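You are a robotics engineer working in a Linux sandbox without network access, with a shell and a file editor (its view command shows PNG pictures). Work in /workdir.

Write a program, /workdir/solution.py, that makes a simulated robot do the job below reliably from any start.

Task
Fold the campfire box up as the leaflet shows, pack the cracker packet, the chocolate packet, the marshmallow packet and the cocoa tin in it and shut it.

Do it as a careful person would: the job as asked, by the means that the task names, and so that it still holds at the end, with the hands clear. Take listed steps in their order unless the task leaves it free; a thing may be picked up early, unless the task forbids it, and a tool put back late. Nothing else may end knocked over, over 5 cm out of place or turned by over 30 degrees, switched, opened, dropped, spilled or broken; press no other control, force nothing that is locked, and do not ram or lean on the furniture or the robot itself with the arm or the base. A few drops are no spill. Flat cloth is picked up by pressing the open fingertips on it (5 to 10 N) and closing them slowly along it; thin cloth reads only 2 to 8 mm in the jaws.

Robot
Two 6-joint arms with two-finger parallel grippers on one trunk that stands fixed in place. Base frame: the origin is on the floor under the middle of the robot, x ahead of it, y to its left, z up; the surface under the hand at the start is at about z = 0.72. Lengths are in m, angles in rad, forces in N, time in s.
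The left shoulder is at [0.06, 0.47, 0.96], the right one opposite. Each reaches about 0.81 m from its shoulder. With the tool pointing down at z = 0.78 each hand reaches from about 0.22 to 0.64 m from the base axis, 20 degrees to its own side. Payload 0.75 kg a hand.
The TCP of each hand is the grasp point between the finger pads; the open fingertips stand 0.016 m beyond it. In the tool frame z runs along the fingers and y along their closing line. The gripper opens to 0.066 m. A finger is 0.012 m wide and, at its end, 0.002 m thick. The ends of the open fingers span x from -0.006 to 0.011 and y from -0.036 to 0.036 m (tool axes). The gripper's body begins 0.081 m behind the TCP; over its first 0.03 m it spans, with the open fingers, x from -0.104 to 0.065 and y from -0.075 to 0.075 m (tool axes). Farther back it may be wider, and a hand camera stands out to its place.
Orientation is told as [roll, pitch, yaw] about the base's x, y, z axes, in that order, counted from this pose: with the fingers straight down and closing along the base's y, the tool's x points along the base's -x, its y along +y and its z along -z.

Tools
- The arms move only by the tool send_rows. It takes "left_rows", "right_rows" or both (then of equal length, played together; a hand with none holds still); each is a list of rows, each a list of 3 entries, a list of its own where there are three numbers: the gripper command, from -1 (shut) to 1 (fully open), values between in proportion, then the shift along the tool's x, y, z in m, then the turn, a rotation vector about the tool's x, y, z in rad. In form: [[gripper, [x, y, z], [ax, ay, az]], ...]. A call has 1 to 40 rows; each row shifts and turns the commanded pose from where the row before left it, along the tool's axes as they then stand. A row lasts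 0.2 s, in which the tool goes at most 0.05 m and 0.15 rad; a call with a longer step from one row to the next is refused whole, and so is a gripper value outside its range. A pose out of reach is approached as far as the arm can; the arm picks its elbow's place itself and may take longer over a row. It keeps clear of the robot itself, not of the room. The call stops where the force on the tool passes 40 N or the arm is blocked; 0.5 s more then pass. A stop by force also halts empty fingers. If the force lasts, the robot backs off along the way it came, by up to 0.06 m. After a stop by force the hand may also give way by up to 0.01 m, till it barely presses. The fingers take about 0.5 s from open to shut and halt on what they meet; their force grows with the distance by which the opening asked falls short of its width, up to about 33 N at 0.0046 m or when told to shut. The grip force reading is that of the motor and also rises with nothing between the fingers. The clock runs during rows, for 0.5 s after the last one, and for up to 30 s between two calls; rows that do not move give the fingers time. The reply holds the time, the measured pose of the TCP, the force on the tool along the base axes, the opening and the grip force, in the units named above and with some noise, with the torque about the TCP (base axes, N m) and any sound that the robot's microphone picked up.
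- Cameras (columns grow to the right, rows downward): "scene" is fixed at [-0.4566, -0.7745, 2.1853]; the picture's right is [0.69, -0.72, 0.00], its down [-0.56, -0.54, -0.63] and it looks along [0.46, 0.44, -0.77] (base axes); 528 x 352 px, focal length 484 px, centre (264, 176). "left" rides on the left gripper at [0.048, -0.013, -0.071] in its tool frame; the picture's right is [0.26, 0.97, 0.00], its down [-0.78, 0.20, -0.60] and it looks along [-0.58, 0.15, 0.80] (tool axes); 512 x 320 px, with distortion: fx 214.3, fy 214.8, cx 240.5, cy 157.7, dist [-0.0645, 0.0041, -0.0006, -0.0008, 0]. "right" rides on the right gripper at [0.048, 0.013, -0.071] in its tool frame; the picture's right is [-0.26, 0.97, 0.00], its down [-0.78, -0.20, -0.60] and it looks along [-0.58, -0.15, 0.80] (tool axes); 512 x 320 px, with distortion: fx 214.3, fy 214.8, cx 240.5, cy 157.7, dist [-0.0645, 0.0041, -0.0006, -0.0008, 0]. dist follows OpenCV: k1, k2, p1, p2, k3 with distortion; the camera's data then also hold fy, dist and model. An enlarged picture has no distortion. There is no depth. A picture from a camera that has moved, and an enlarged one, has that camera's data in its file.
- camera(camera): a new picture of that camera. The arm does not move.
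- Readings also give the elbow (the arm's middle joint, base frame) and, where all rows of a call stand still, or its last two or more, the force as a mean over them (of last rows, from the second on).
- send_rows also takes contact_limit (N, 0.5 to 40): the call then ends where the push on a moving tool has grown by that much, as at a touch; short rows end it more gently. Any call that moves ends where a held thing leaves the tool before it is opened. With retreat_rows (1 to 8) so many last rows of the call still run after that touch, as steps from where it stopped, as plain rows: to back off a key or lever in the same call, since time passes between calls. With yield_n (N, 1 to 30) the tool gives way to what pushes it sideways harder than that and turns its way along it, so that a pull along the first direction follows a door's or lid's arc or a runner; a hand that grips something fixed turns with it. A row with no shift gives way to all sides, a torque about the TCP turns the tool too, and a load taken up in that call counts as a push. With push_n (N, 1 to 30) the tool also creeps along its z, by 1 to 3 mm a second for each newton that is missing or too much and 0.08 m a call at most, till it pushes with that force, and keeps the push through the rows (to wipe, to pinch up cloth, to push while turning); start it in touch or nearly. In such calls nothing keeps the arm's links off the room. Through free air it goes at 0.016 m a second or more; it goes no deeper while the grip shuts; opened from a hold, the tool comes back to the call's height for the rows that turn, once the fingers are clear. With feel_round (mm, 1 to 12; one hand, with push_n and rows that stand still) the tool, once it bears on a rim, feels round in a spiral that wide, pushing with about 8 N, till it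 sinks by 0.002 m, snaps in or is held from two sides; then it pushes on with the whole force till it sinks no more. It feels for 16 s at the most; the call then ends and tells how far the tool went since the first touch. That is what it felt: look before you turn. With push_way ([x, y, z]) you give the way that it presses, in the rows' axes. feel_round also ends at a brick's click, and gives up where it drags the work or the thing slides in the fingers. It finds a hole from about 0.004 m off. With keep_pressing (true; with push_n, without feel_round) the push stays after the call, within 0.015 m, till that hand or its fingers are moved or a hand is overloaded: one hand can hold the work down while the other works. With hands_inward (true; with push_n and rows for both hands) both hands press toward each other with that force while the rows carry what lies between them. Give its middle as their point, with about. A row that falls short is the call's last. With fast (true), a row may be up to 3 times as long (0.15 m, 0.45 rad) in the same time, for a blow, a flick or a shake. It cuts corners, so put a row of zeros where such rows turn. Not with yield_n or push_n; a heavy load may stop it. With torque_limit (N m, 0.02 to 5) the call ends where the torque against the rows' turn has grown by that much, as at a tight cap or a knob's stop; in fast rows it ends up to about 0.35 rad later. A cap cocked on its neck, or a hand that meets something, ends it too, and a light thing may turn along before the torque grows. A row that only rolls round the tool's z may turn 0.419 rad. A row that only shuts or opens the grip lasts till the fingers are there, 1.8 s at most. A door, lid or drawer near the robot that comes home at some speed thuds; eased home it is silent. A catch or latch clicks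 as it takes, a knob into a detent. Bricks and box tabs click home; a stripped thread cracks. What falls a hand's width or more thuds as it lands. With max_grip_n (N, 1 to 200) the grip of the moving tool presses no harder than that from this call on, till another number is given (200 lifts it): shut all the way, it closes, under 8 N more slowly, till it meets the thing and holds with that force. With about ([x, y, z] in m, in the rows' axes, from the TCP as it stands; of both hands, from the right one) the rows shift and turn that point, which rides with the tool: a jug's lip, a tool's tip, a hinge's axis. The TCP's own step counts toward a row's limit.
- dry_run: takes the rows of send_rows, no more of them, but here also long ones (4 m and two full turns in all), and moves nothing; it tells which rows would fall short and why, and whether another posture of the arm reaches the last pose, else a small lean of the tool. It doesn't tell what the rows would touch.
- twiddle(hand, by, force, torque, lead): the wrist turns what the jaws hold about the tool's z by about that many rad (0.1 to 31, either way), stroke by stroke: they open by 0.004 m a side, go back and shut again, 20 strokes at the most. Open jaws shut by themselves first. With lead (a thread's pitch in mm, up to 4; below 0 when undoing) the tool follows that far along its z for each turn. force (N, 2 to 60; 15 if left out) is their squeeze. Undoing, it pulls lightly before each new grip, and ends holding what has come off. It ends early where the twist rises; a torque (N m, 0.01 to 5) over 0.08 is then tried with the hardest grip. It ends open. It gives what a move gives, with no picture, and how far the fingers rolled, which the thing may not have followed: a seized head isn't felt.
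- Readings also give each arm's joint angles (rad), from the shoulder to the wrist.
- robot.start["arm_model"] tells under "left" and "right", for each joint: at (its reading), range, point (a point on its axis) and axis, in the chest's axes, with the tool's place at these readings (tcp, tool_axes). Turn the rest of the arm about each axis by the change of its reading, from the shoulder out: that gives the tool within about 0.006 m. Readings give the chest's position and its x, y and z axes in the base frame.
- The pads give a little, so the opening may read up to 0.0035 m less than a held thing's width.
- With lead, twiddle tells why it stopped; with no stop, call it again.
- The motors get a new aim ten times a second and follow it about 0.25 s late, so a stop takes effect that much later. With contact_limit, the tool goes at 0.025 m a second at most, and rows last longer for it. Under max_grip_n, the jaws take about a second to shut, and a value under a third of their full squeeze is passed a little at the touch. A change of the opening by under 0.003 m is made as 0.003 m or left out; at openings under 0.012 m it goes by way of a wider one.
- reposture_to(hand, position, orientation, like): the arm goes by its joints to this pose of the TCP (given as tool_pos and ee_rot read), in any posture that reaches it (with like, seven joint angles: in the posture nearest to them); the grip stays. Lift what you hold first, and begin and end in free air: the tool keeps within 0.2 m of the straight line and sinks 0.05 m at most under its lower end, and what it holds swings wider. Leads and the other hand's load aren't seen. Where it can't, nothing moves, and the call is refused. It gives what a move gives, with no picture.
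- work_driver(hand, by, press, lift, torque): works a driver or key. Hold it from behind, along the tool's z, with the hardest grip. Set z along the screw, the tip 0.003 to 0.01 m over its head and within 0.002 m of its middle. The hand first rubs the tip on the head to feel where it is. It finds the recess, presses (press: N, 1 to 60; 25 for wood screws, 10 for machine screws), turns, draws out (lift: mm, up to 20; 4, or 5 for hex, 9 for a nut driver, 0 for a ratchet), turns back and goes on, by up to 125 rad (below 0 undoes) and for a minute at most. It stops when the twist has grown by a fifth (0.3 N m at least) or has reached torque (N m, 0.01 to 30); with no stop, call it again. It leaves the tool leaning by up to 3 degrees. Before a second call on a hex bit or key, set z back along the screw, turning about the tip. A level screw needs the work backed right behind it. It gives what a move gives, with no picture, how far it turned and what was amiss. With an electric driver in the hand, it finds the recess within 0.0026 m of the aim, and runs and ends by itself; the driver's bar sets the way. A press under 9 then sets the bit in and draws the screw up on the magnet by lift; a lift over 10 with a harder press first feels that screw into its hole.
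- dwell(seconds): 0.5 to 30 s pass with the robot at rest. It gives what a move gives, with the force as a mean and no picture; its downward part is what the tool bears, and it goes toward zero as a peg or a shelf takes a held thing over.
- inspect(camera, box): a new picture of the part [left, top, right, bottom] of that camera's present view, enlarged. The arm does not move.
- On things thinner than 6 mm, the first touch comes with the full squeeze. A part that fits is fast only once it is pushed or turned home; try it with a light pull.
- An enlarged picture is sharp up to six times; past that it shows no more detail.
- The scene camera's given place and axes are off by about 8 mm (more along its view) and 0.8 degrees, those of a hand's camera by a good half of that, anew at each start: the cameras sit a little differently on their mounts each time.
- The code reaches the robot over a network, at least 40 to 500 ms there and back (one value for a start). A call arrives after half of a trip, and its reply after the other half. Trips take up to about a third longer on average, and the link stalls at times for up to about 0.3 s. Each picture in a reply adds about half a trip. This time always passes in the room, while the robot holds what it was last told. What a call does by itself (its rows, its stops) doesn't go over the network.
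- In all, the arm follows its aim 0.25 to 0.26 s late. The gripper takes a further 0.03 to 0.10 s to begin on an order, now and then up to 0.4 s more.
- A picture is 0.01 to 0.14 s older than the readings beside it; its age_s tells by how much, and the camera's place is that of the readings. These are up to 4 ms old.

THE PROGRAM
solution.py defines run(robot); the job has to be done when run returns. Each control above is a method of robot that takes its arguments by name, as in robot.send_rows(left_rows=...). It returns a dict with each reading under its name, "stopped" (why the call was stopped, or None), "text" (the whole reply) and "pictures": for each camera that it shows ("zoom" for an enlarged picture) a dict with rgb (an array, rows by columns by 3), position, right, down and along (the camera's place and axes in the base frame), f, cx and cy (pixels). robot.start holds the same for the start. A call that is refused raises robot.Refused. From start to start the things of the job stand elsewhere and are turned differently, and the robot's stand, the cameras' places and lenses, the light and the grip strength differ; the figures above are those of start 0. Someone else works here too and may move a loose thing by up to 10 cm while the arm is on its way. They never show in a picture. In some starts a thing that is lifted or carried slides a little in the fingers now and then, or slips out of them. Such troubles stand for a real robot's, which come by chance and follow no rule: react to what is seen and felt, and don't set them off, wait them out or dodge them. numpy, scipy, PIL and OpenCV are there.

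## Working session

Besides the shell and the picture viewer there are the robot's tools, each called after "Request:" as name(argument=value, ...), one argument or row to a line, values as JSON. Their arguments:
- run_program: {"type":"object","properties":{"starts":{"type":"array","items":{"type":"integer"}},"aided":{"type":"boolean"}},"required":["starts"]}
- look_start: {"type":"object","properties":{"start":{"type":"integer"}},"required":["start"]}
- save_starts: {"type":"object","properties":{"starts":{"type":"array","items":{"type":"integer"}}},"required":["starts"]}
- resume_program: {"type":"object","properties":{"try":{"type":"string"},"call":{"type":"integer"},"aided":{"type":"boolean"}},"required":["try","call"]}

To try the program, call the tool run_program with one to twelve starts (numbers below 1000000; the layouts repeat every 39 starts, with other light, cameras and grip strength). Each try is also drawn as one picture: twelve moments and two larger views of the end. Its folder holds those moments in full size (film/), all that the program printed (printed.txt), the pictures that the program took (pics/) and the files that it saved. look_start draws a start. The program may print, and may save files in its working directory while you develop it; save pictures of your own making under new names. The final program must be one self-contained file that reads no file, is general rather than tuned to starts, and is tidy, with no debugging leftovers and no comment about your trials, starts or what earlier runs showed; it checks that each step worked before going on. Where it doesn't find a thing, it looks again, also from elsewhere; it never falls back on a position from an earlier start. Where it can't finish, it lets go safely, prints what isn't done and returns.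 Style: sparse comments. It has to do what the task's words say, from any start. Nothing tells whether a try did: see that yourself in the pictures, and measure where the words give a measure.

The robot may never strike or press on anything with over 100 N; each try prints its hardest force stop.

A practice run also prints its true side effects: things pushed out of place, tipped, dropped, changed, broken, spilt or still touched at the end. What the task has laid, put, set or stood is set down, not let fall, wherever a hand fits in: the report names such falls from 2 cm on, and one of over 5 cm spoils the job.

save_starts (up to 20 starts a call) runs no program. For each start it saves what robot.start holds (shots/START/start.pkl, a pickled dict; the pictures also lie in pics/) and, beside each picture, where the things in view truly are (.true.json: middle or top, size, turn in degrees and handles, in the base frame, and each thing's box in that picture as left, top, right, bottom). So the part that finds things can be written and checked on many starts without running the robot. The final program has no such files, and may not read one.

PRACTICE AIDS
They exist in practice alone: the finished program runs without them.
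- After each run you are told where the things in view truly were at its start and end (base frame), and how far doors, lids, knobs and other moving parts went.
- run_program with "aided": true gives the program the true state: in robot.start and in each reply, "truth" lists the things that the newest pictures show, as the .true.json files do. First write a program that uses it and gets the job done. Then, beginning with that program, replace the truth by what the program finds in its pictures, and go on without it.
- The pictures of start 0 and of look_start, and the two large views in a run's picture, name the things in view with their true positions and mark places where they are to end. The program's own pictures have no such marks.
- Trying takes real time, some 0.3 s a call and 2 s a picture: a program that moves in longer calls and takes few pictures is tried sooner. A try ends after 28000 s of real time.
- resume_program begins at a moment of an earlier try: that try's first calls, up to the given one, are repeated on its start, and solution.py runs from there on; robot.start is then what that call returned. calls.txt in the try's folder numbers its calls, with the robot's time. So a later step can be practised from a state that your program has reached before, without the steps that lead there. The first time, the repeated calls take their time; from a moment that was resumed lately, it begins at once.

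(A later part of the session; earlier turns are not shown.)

```bash
cd /workdir; dev/o | grep -v 'travel:park\|unclamp\|travel:clamp\|travel:tuck'
```

```text
  VIEW 300 left ok n48 0.98 ls=74 rs=67 | lbe=-1 lfe=-1 ls=73 rs=66 b[5 1 -0]
#301 540 clamp l[-101 40 23] e[-1.2 0.1 -1.4] F[-0 1 3] o46 lbe=-1 lfe=-1 ls=73 rs=66 b[5 1 -0]  
#302 542 clamp l[-93 38 23] e[-1.5 -1.7 0.5] F[1 -3 18] o2 lbe=-1 lfe=-1 ls=90 rs=66 b[3 0 -0]  
#304 555 tuck r[-72 -47 32] e[3.4 -0.4 -0.8] F[3 2 0] o0 lbe=-1 lfe=157 ls=90 rs=66 b[3 0 -0]  
#305 557 tuck r[-61 -63 69] e[-0.1 0.6 -1.0] F[6 6 -5] o0 lbe=-1 lfe=81 ls=90 rs=66 b[3 0 -0]  
  VIEW 309 left ok n61 0.98 ls=73 lfe=90 rs=67 | lbe=-1 lfe=80 ls=74 rs=66 b[3 1 0]
#310 573 clamp l[101 40 26] e[1.4 -0.2 1.6] F[3 -2 2] o46 lbe=-1 ls=74 rs=66 b[3 1 0]  
#311 575 clamp l[94 40 22] e[2.0 0.4 -0.0] F[9 -7 17] o2 lbe=-1 ls=74 rs=90 b[5 1 0]  
#313 586 tuck r[74 -47 32] e[1.1 -1.7 -0.9] F[-10 -9 4] o0 lfe=80 ls=74 rfe=172 rs=90 b[5 1 0]  
#314 587 tuck r[59 -62 69] e[0.6 0.7 -1.3] F[8 7 -5] o0 lfe=80 ls=74 rfe=89 rs=90 b[5 1 0]  
  VIEW 319 right ok n58 0.97 ls=73 lfe=90 rs=69 rfe=90 | lfe=80 ls=74 rfe=88 rs=68 b[4 1 1]
#320 612 clamp r[99 -26 21] e[-0.9 -1.3 -3.3] F[-3 -4 3] o46 lbe=-1 lfe=80 ls=74 rfe=88 rs=68 b[4 1 1]  
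#321 614 clamp r[92 -25 20] e[0.1 -0.5 -1.9] F[3 3 15] o2 lbe=-1 lfe=80 ls=74 rfe=88 rs=90 b[5 2 -0]  
#323 625 tuck l[74 43 35] e[-0.0 -0.3 0.4] F[-9 7 3] o0 lfe=80 ls=74 rbe=170 rfe=88 rs=90 b[5 2 -0]  
#324 627 tuck l[60 60 72] e[0.9 -0.2 -0.1] F[8 -7 -5] o0 lbe=-1 lfe=80 ls=74 rbe=88 rfe=88 rs=90 b[5 2 -0]  
  VIEW 328 right ok n39 0.89 ls=73 lfe=89 rs=68 rfe=90 rbe=90 | lbe=-1 lfe=80 ls=74 rbe=87 rfe=88 rs=68 b[4 1 1]
#329 641 clamp r[-99 -40 22] e[0.9 -0.3 -0.5] F[1 1 2] o46 lfe=80 ls=74 rbe=87 rfe=88 rs=68 b[4 1 1]  
#330 643 clamp r[-93 -39 20] e[-1.6 1.2 -0.5] F[-2 -1 16] o2 lfe=80 ls=90 rbe=87 rfe=88 rs=67 b[3 1 1]  
#332 653 tuck l[-75 47 34] e[2.4 2.2 -1.0] F[6 -4 -2] o0 lfe=80 ls=90 rbe=87 rfe=88 rs=67 b[3 1 1]  
#333 655 tuck l[-62 62 71] e[0.4 0.4 -0.9] F[7 -6 -5] o0 lfe=80 ls=90 rbe=87 rfe=88 rs=67 b[3 1 1]  
  VIEW 338 scene ok n245 0.99 ls=73 lfe=89 lbe=90 rs=67 rfe=90 rbe=89 | lfe=80 ls=74 b[4 1 -0]
CHECKPOINT ears 338
#339 682 travel:fold r[1 -161 31] e[1.3 0.3 -0.4] F[2 2 2] o66 lbe=84 lfe=80 ls=74 rbe=87 rfe=88 rs=67 b[4 1 -0]  
  VIEW 340 right ok n53 0.90 ls=73 lfe=89 lbe=90 rs=67 rfe=90 rbe=89 | lbe=84 lfe=80 ls=74 rbe=87 rfe=88 rs=67 b[4 1 -0]
#341 683 fold r[1 -162 30] e[1.3 -0.2 -1.4] F[1 1 3] o66 lbe=84 lfe=80 ls=74 rbe=87 rfe=88 rs=67 b[4 1 -0]  
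#342 684 seat r A[-8.3 8.2 -3.0] B[57.3 4.7] o65.7 S0 F[-1 0 2] T0.17 lbe=84 lfe=80 ls=74 rbe=87 rfe=88 rs=67 b[4 1 -0]  
#343 686 seat r A[-8.3 5.0 -3.6] B[57.3 0.9] o65.8 S0 F[2 2 9] T0.35 lbe=84 lfe=80 ls=74 rbe=87 rfe=88 rs=67 b[4 1 -0]  
#344 688 seat r A[-8.3 3.8 -3.3] B[56.9 0.0] o65.3 S0 F[1 3 31] T0.95 lbe=84 lfe=80 ls=74 rbe=87 rfe=88 rs=67 b[4 1 -0]  
#345 688 seat r A[-8.3 3.0 -2.5] B[56.9 0.2] o65.3 S0 F[2 3 23] T0.40 lbe=84 lfe=80 ls=74 rbe=87 rfe=88 rs=67 b[4 1 -0]  
#346 690 move r A[-6.5 3.0 -2.3] B[54.7 0.5] o61.2 S12 F[3 2 24] T-0.56 lbe=84 lfe=80 ls=74 rbe=87 rfe=88 rs=67 b[4 -1 -0]  
#347 691 move r A[-6.6 3.2 9.9] B[52.9 13.6] o60.4 S10 F[9 6 25] T-0.95 iw=8 lbe=84 lfe=80 ls=74 rbe=87 rfe=88 rs=67 wt=8 b[4 -1 -0]  
#348 693 move r A[-7.0 3.7 18.5] B[49.7 22.7] o59.7 S10 F[10 9 28] T-0.99 iw=13 lbe=84 lfe=80 ls=74 rbe=87 rfe=88 rs=67 wt=13 b[4 -1 -0]  
#349 695 move r A[-4.0 4.1 27.0] B[45.8 29.5] o55.9 S10 F[13 9 26] T-0.85 iw=20 lbe=84 lfe=80 ls=74 rbe=87 rfe=88 rs=67 wt=14 b[4 -1 -0]  
#350 696 move r A[-2.5 4.4 33.7] B[37.5 31.0] o48.0 S0 F[11 7 24] T-0.64 iw=4 lbe=84 lfe=80 ls=74 rbe=87 rfe=88 rs=67 wt=1 b[4 -1 -0]  
#351 698 let_go r A[-3.7 4.6 33.7] B[50.0 40.5] o64.6 S0 F[-6 -5 10] T-0.01 iw=4 lbe=84 lfe=80 ls=74 rbe=87 rfe=88 rs=67 wt=1 b[4 -0 -0]  
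#352 700 let_go r A[-1.9 17.4 34.5] B[52.5 54.7] o66.0 S0 F[-10 -7 -5] T-0.00 iw=4 lbe=84 lfe=80 ls=74 rbe=87 rfe=88 rs=67 wt=1 b[4 -0 -0]  
#354 711 travel:fold r[0 -159 60] e[0.4 -0.5 -0.8] F[-2 -1 3] o66 iw=4 lbe=84 lfe=80 ls=74 rbe=87 rfe=88 rs=67 wt=1 b[4 -0 -0]  
  VIEW 355 right ok n47 1.00 top=3 ls=73 lfe=89 lbe=90 rs=67 rfe=90 rbe=89 | iw=4 lbe=84 lfe=80 ls=74 rbe=87 rfe=88 rs=67 wt=1 b[3 0 -0]
#356 713 fold r[0 -161 31] e[0.2 0.1 0.0] F[2 2 3] o66 iw=4 lbe=84 lfe=80 ls=74 rbe=87 rfe=88 rs=67 wt=1 b[3 0 -0]  
#357 714 seat r A[-8.4 8.1 -3.2] B[57.5 4.4] o66.0 S0 F[-2 -2 3] T0.17 iw=4 lbe=84 lfe=80 ls=74 rbe=87 rfe=88 rs=67 wt=1 b[3 0 -0]  
#358 715 seat r A[-7.8 4.0 -3.2] B[58.1 0.3] o66.0 S0 F[1 2 11] T0.50 iw=4 lbe=84 lfe=80 ls=74 rbe=87 rfe=88 rs=67 wt=1 b[3 0 -0]  
#359 717 seat r A[-7.4 3.6 -3.3] B[57.7 -0.2] o65.3 S0 F[1 2 30] T0.90 iw=4 lbe=84 lfe=80 ls=74 rbe=87 rfe=88 rs=67 wt=1 b[3 0 -0]  
#360 718 seat r A[-7.3 3.0 -2.5] B[58.0 0.2] o65.3 S0 F[1 1 22] T0.45 iw=4 lbe=84 lfe=80 ls=74 rbe=87 rfe=88 rs=67 wt=1 b[3 0 -0]  
#361 719 move r A[-5.9 2.8 -2.6] B[54.1 0.1] o60.1 S3 F[4 3 26] T-0.14 iw=4 lbe=84 lfe=80 ls=74 rbe=87 rfe=88 rs=67 wt=1 b[3 -1 -0]  
#362 720 move r A[-5.9 2.8 -2.3] B[53.6 0.3] o59.5 S11 F[6 5 25] T-0.89 iw=4 lbe=84 lfe=80 ls=74 rbe=87 rfe=88 rs=67 wt=1 b[3 -1 -0]  
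#363 722 move r A[-5.7 3.5 10.0] B[52.2 13.7] o58.8 S12 F[8 8 24] T-0.90 iw=13 lbe=84 lfe=80 ls=74 rbe=87 rfe=88 rs=67 wt=7 b[3 -1 -0]  
#364 724 move r A[-6.1 3.9 18.9] B[48.8 22.7] o58.0 S12 F[11 7 27] T-0.91 iw=18 lbe=84 lfe=80 ls=74 rbe=87 rfe=88 rs=67 wt=12 b[3 -1 -0]  
#365 726 move r A[-4.2 4.2 26.9] B[45.2 29.3] o55.4 S10 F[6 5 25] T-0.55 iw=26 lbe=84 lfe=80 ls=74 rbe=87 rfe=88 rs=67 wt=14 b[3 -1 -0]  
#366 728 move r A[-1.1 4.6 34.1] B[41.7 33.6] o51.7 S10 F[13 9 26] T-0.69 iw=32 lbe=84 lfe=80 ls=74 rbe=87 rfe=88 rs=67 wt=14 b[3 -1 -0]  
#367 730 let_go r A[-2.1 5.0 33.3] B[51.9 40.4] o64.6 S0 F[-6 -5 11] T-0.11 iw=10 lbe=84 lfe=80 ls=74 rbe=87 rfe=88 rs=67 wt=1 b[4 0 1]  
#368 732 let_go r A[-0.2 17.6 34.2] B[54.4 54.7] o66.0 S0 F[-9 -7 -5] T-0.03 iw=10 lbe=84 lfe=80 ls=74 rbe=87 rfe=88 rs=67 wt=1 b[4 0 1]  
#369 735 travel:fold r[-1 -159 59] e[-0.5 -0.8 -1.8] F[-2 -3 2] o66 iw=10 lbe=84 lfe=80 ls=74 rbe=87 rfe=88 rs=67 wt=1 b[4 0 1]  
  VIEW 370 right ok n46 1.00 top=9 ls=73 lfe=89 lbe=90 rs=67 rfe=90 rbe=89 | iw=10 lbe=84 lfe=80 ls=74 rbe=87 rfe=88 rs=67 wt=1 b[4 0 0]
#372 748 travel:hold l[-1 45 14] e[-1.4 0.2 -0.4] F[-5 5 4] o0 lbe=84 lfe=80 ls=74 rbe=87 rfe=88 rs=67 wt=1 b[4 0 0]  
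#373 750 hold l[-0 45 6] e[-0.1 -0.2 2.3] F[-5 7 25] o0 lbe=84 lfe=80 ls=74 rbe=87 rfe=88 rs=67 wt=1 b[4 0 0]  
#374 755 travel:roll_in r[-1 -190 15] e[-0.7 -1.4 -0.1] F[-4 -1 4] o35 iw=10 lbe=84 lfe=80 ls=74 rbe=87 rfe=88 rs=67 wt=1 b[4 0 0]  
  VIEW 375 right ok n54 1.00 top=11 ls=73 lfe=88 lbe=90 rs=67 rfe=89 rbe=87 | iw=10 lbe=84 lfe=80 ls=74 rbe=87 rfe=88 rs=67 wt=1 b[5 -0 0]
#376 756 trace r[-0 -190 14] e[-0.2 -1.4 -1.6] F[-4 -1 4] o35 iw=10 lbe=84 lfe=80 ls=74 rbe=87 rfe=88 rs=67 wt=1 b[5 -1 0]  
#377 757 trace r[1 -172 16] e[0.5 -1.8 -0.7] F[-5 -3 3] o35 iw=10 lbe=84 lfe=80 ls=74 rbe=87 rfe=88 rs=67 wt=1 b[5 -1 0]  
#378 758 trace r[-0 -166 24] e[0.1 -3.0 -2.3] F[0 -2 -7] o35 fw=3 iw=13 lbe=84 lfe=80 ls=74 rbe=87 rfe=88 rs=67 wt=4 b[5 -1 0]  
#379 759 trace r[1 -159 36] e[0.8 -4.8 -4.2] F[-0 -3 -6] o35 fw=8 iw=18 lbe=84 lfe=80 ls=74 rbe=87 rfe=88 rs=67 wt=7 b[5 -1 0]  
#380 761 trace r[1 -150 51] e[1.4 -6.4 -4.9] F[-1 -3 -7] o36 fw=15 iw=22 lbe=84 lfe=80 ls=74 rbe=87 rfe=88 rs=67 wt=10 b[5 -1 0]  
#381 762 trace r[2 -137 68] e[2.8 -6.2 -4.1] F[-1 -3 -7] o36 fw=29 iw=23 lbe=84 lfe=80 ls=74 rbe=87 rfe=88 rs=67 wt=11 b[6 -1 0]  
#382 763 trace r[2 -123 81] e[4.0 -6.7 -3.6] F[1 -3 -6] o35 fw=43 iw=22 lbe=84 lfe=80 ls=74 rbe=87 rfe=88 rs=67 wt=10 b[6 -1 0]  
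#383 764 trace r[2 -105 92] e[5.3 -5.9 -2.1] F[1 -2 -5] o35 fw=58 iw=21 lbe=84 lfe=80 ls=74 rbe=87 rfe=88 rs=67 wt=9 b[6 -1 0]  
#384 766 trace r[-2 -85 97] e[3.1 -3.9 -1.4] F[-5 -7 3] o35 fw=72 iw=20 lbe=84 lfe=83 ls=73 rbe=87 rfe=88 rs=67 wt=9 b[6 -1 0]  
#385 767 trace r[0 -68 98] e[4.0 -3.2 -0.9] F[-5 -6 3] o35 fw=84 iw=20 lbe=84 lfe=88 ls=72 rbe=87 rfe=88 rs=67 wt=9 b[6 -1 0]  
#386 768 trace r[0 -54 93] e[4.3 -0.8 1.5] F[-6 -6 6] o35 fw=95 iw=21 lbe=84 lfe=106 ls=72 rbe=87 rfe=102 rs=67 wt=10 b[6 -1 -1]  
#387 769 trace r[1 -44 86] e[4.8 2.9 7.7] F[-4 -5 10] o34 fw=97 iw=31 lbe=84 lfe=117 ls=72 rbe=87 rfe=111 rs=68 wt=17 b[6 -1 -1]  
#388 771 trace r[-0 -50 70] e[4.2 5.7 6.9] F[-4 -5 7] o19 fw=99 iw=45 lbe=84 lfe=121 ls=69 rbe=87 rfe=121 rs=68 wt=19 b[6 -1 -1]  
#389 772 trace r[-2 -61 70] e[2.0 5.8 9.2] F[6 8 3] o0 fw=94 iw=45 lbe=84 lfe=109 ls=69 rbe=87 rfe=110 rs=68 wt=18 b[6 -1 -1]  
#390 773 trace r[-2 -68 68] e[0.8 7.3 9.6] F[6 7 4] o14 fw=97 iw=42 lbe=84 lfe=114 ls=69 rbe=87 rfe=114 rs=68 wt=18 b[6 -1 -1]  
#391 774 trace r[-0 -77 65] e[0.9 6.7 9.2] F[5 7 4] o28 fw=98 iw=42 lbe=84 lfe=115 ls=69 rbe=87 rfe=116 rs=68 wt=17 b[6 -1 -1]  
#392 776 trace r[-0 -83 65] e[1.0 7.5 9.5] F[5 7 4] o43 fw=98 iw=42 lbe=84 lfe=116 ls=68 rbe=87 rfe=117 rs=66 wt=18 b[6 -1 -1]  
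#393 777 trace r[0 -79 60] e[1.2 7.8 12.8] F[2 4 9] o43 fw=100 iw=43 lbe=84 lfe=124 ls=68 rbe=87 rfe=122 rs=68 wt=19 b[6 -1 -1]  
#394 778 trace r[1 -75 58] e[0.0 0.0 0.0] F[-2 -2 3] o42 fw=102 iw=41 lbe=84 lfe=136 ls=68 rbe=87 rfe=133 rs=67 wt=23 b[6 -1 -1] ERR stopped in row 2 (right hand): the force on the tool passed its lim
Traceback (most recent call last):
  File "/workdir/dev/H.py", line 70, in guard
    try: f()
         ~^^
  File "solution.py", line 4, in <lambda>
    j=start(robot,'048_start2/ck_mid.pkl'); guard(lambda:job(j))
                                                         ~~~^^^
  File "solution.py", line 11, in job
    s=j.roll_in(); j.overview(j.world.point(0,-60),0.12)
  File "/workdir/src/j_job.py", line 220, in roll_in
    self.trace(arm, poses(s), max_grip_n=200)
    ~~~~~~~~~~^^^^^^^^^^^^^^^^^^^^^^^^^^^^^^^
  File "/workdir/src/g_rig.py", line 52, in trace
    self.go({arm: [(p + lead, R, grip)]}, 0.008, **options)
    ~~~~~~~^^^^^^^^^^^^^^^^^^^^^^^^^^^^^^^^^^^^^^^^^^^^^^^^
  File "/workdir/dev/H.py", line 40, in _go
    if err: raise err
            ^^^^^^^^^
  File "/workdir/dev/H.py", line 28, in _go
    try: go0(self,moves,*a,**k)
         ~~~^^^^^^^^^^^^^^^^^^^
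  File "/workdir/src/g_rig.py", line 46, in go
    raise Stopped(trouble)
S.Stopped: stopped in row 2 (right hand): the force on the tool passed its limit at 40 N (the readings are from after the stop); the commanded pose is now the measured one
```

```bash
cd /workdir; ls; ls src dev; wc -l src/*
```

```text
dev
pics
runs
shots
solution.py
src
start0
dev:
H.py
S.py
__pycache__
exp30.py
fitkp.py
lay.py
lib0.py
lib1.py
lib2.py
lib3.py
lib4.py
lib5.py
lib6.py
mont.py
o
pics.py
plot.py
sub.py
vis.py

src:
a_geo.py
b_shapes.py
c_view.py
d_fit.py
e_world.py
f_arm.py
g_rig.py
h_lever.py
j_job.py
  110 src/a_geo.py
   92 src/b_shapes.py
   97 src/c_view.py
   64 src/d_fit.py
  121 src/e_world.py
  107 src/f_arm.py
  115 src/g_rig.py
  122 src/h_lever.py
  239 src/j_job.py
 1067 total
```

```bash
cd /workdir; cat src/a_geo.py src/b_shapes.py
```

```text
from functools import lru_cache

import cv2
import numpy as np
from scipy.optimize import least_squares
from scipy.spatial.transform import Rotation

HANDS = ('left', 'right')
TABLE = 0.72
UP = np.array([0, 0, 1.0])
DOWN_AXES = np.diag([-1.0, 1, -1])
TIP, TIP_X = 0.016, 0.0039
rad = np.radians


class Failed(Exception):
    pass


def rv(v):
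    return cv2.Rodrigues(np.asarray(v, float))[0]


def rotvec(R):
    return Rotation.from_matrix(R).as_rotvec()


def ry(a):
    c, s = np.cos(a), np.sin(a)
    return np.array([[c, 0, s], [0, 1, 0], [-s, 0, c]])


def rz(a):
    c, s = np.cos(a), np.sin(a)
    return np.array([[c, -s, 0], [s, c, 0], [0, 0, 1]])


def cs(degrees):
    return np.cos(rad(degrees)), np.sin(rad(degrees))


def unit(v):
    v = np.asarray(v, float)
    return v / (np.linalg.norm(v, axis=-1, keepdims=True) + 1e-12)


def wrap(a):
    return (a + np.pi) % (2 * np.pi) - np.pi


def frame(z, x):
    z = unit(z)
    x = unit(np.asarray(x, float) - z * (z @ x))
    return np.stack([x, np.cross(z, x), z], 1)


UPPER, CRANK, FORE, HAND = 0.3, 0.0596, 0.3, 0.1997 + TIP
LOW = np.array([-3.05, -1.81, 0.035, -3.05, -1.83, -3.05])
HIGH = np.array([3.05, 1.22, 3.1, 3.05, 2.19, 3.05])
STIFFNESS = np.array([65, 210, 300, 45, 60, 30.0])
FLEX = np.array([0, 0.002, 0.003, 0.035, 0.03, 0])


class Kin:
    """Poses are those of the point between the fingertips."""

    def __init__(self, shoulder):
        self.S = np.array(shoulder, float)

    def chain(self, q):
        A0 = rz(q[0])
        A1 = A0 @ ry(q[1])
        A2 = A1 @ ry(q[2])
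        A3 = A2 @ rz(q[3])
        R = A3 @ ry(q[4]) @ rz(q[5])
        elbow = self.S + A1 @ [CRANK, 0, UPPER]
        wrist = elbow + A2[:, 2] * FORE
        return (wrist + R[:, 2] * HAND, R, np.array([self.S, self.S, elbow, wrist, wrist, wrist]),
                np.array([UP, A0[:, 1], A0[:, 1], A2[:, 2], A3[:, 1], R[:, 2]]))

    def fk(self, q):
        return self.chain(q)[:2]

    def levers(self, q):
        """The tip's motion per joint, and each joint's lever to the hand's weight."""
        p, R, points, axes = self.chain(q)
        return np.cross(axes, p - points), -np.cross(axes, p - 0.136 * R[:, 2] - points)[:, 2]

    def true(self, q, error):
        """The middle of the fingertips' ends, given the arm's six joint offsets and the shift of its shoulder."""
        p, R = self.fk(q + error[:6] + FLEX * self.levers(q)[1])
        return p + error[6:9] + TIP_X * R[:, 0], R

    def solve(self, p, R, error, near=None):
        q = self.ik(p - error[6:9] - TIP_X * R[:, 0], R, near)
        return q - error[:6] - FLEX * self.levers(q)[1]

    def ik(self, p, R, near=None):
        w = p - R[:, 2] * HAND - self.S
        u, k = np.hypot(UPPER, CRANK), np.arctan2(CRANK, UPPER)
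        e = np.arccos(np.clip((w @ w - u * u - FORE ** 2) / (2 * u * FORE), -1, 1))
        q0, q2 = np.arctan2(w[1], w[0]), e + k
        q1 = np.arctan2(np.hypot(w[0], w[1]), w[2]) - np.arctan2(FORE * np.sin(e), u + FORE * np.cos(e)) - k
        M = (rz(q0) @ ry(q1 + q2)).T @ R
        q = np.array([q0, q1, q2, np.arctan2(M[1, 2], M[0, 2]), np.arccos(np.clip(M[2, 2], -1, 1)),
                      np.arctan2(M[2, 1], -M[2, 0])])
        if near is None:
            return q
        flipped = np.r_[q[:3], q[3] + np.pi, -q[4], q[5] + np.pi]
        return min((near + wrap(c - near) for c in (q, flipped)), key=lambda c: np.abs(c - near).sum())
CARD = 0.003


class Solid:
    """A convex prism, given by its outline in mm, with points along its edges."""

    def __init__(self, outline, height, step=0.006):
        v = np.array(outline, float) / 1000
        if np.sum(v[:, 0] * np.roll(v[:, 1], -1) - v[:, 1] * np.roll(v[:, 0], -1)) < 0:
            v = v[::-1]
        e = np.roll(v, -1, 0) - v
        self.outline, self.height = v, height
        out = np.c_[unit(e)[:, ::-1] * [1, -1], np.zeros(len(v))]
        self.normals = np.vstack([out, UP, -UP])
        self.offsets = np.r_[(out[:, :2] * v).sum(1), height, 0]
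        rows = []
        for i in range(len(v)):
            a, b = np.r_[v[i], 0], np.r_[v[i] + e[i], 0]
            edges = [(a + UP * height, b + UP * height, out[i], UP), (a, b, out[i], -UP)]
            if height > 2 * CARD:
                edges.append((a, a + UP * height, out[i], out[i - 1]))
            for p, q, m, n in edges:
                count = max(1, round(np.linalg.norm(q - p) / step))
                rows += [(p + (q - p) * (k + 0.5) / count, unit(q - p), m, n) for k in range(count)]
        self.points, self.tangents, self.face1, self.face2 = np.array(rows).transpose(1, 0, 2)

    def rim(self, eye):
        sight = eye - self.points
        return (sight * self.face1).sum(1) * (sight * self.face2).sum(1) < 0

    def hit(self, eye, rays):
        rate = rays @ self.normals.T
        t = (self.offsets - self.normals @ eye) / np.where(rate == 0, 1e-12, rate)
        return np.where(rate < 0, t, 0).max(1).clip(0) < np.where(rate >= 0, t, np.inf).min(1)


def both(half):
    return half + [(-x, y) for x, y in half[::-1]]


def make_panels():
    """name: (solid, parent, point on the crease, way from the crease to the free edge), flat, lid toward +y."""
    table = {
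        'base': (both([(91.5, -86.7), (91.5, 86.6)]), None, (0, 0), (0, 0)),
        'front': (both([(93.5, -136.6), (93.5, -86.7)]), 'base', (0, -86.7), (0, -1)),
        'top': (both([(89.5, -143.4), (89.5, -136.6)]), 'front', (0, -136.6), (0, -1)),
        'inner': (both([(86.5, -191), (89.5, -143.4)]), 'top', (0, -143.4), (0, -1)),
        'back': (both([(91.7, 86.6), (91.7, 136.6)]), 'base', (0, 86.6), (0, 1)),
        'lid': (both([(87, 136.6), (87, 299.5)]), 'back', (0, 136.6), (0, 1)),
        'flap': (both([(82.5, 299.5), (70.5, 341.5)]), 'lid', (0, 299.5), (0, 1)),
    }
    wing = [(87, 143.5), (93, 146), (103, 151.5), (112, 161), (120, 174), (129, 189), (129, 277), (87, 293)]
    for s in (-1, 1):
        for name, outline, parent, crease, way in (
                ('side', [(91.5, -83.3), (141.7, -83.3), (141.7, 83.3), (91.5, 83.3)], 'base', (91.5, 0), (s, 0)),
                ('front ear', [(95, -83.3), (140.3, -83.3), (140.3, -122.5), (130, -142.5), (95, -142.5)],
                 ('side', s), (0, -83.3), (0, -1)),
                ('back ear', [(95, 83.3), (140.3, 83.3), (140.3, 121.5), (130, 141), (95, 141)],
                 ('side', s), (0, 83.3), (0, 1)),
                ('wing', wing, 'lid', (87, 0), (s, 0)),
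                ('tab', [(34, -191), (67, -191), (67, -194), (34, -194)], 'inner', (0, 0), (0, 0))):
            table[name, s] = ([(s * x, y) for x, y in outline], parent, (s * crease[0], crease[1]), way)
    return {name: (Solid(outline, CARD), parent, np.r_[np.array(crease) / 1000, CARD / 2], np.r_[way, 0.0])
            for name, (outline, parent, crease, way) in table.items()}


PANELS = make_panels()
CREASES = [name for name, panel in PANELS.items() if panel[3].any()]


def pose_panels(place, angles):
    poses = {None: (np.r_[place[:2], TABLE], rz(place[2]))}
    angle = dict(zip(CREASES, angles))
    for name, (_, parent, crease, way) in PANELS.items():
        p, R = poses[parent]
        if angle.get(name):
            Q = R @ rv(np.array([way[1], -way[0], 0]) * angle[name])
            p, R = p + (R - Q) @ crease, Q
        poses[name] = p, R
    return [(PANELS[name][0], *poses[name]) for name in PANELS]


class Item:
    def __init__(self, length, width, height, round_=False):
        self.length, self.width, self.height, self.round = length / 1000, width / 1000, height / 1000, round_
        outline = ([np.multiply(cs(a), width / 2) for a in range(0, 360, 18)] if round_
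                   else both([(length / 2, -width / 2), (length / 2, width / 2)]))
        self.solid = Solid(outline, self.height, 0.004)


ITEMS = {'cracker packet': Item(105, 54, 28), 'chocolate packet': Item(90, 40, 18),
         'marshmallow packet': Item(58, 52, 28), 'cocoa tin': Item(45, 45, 28, True)}
```

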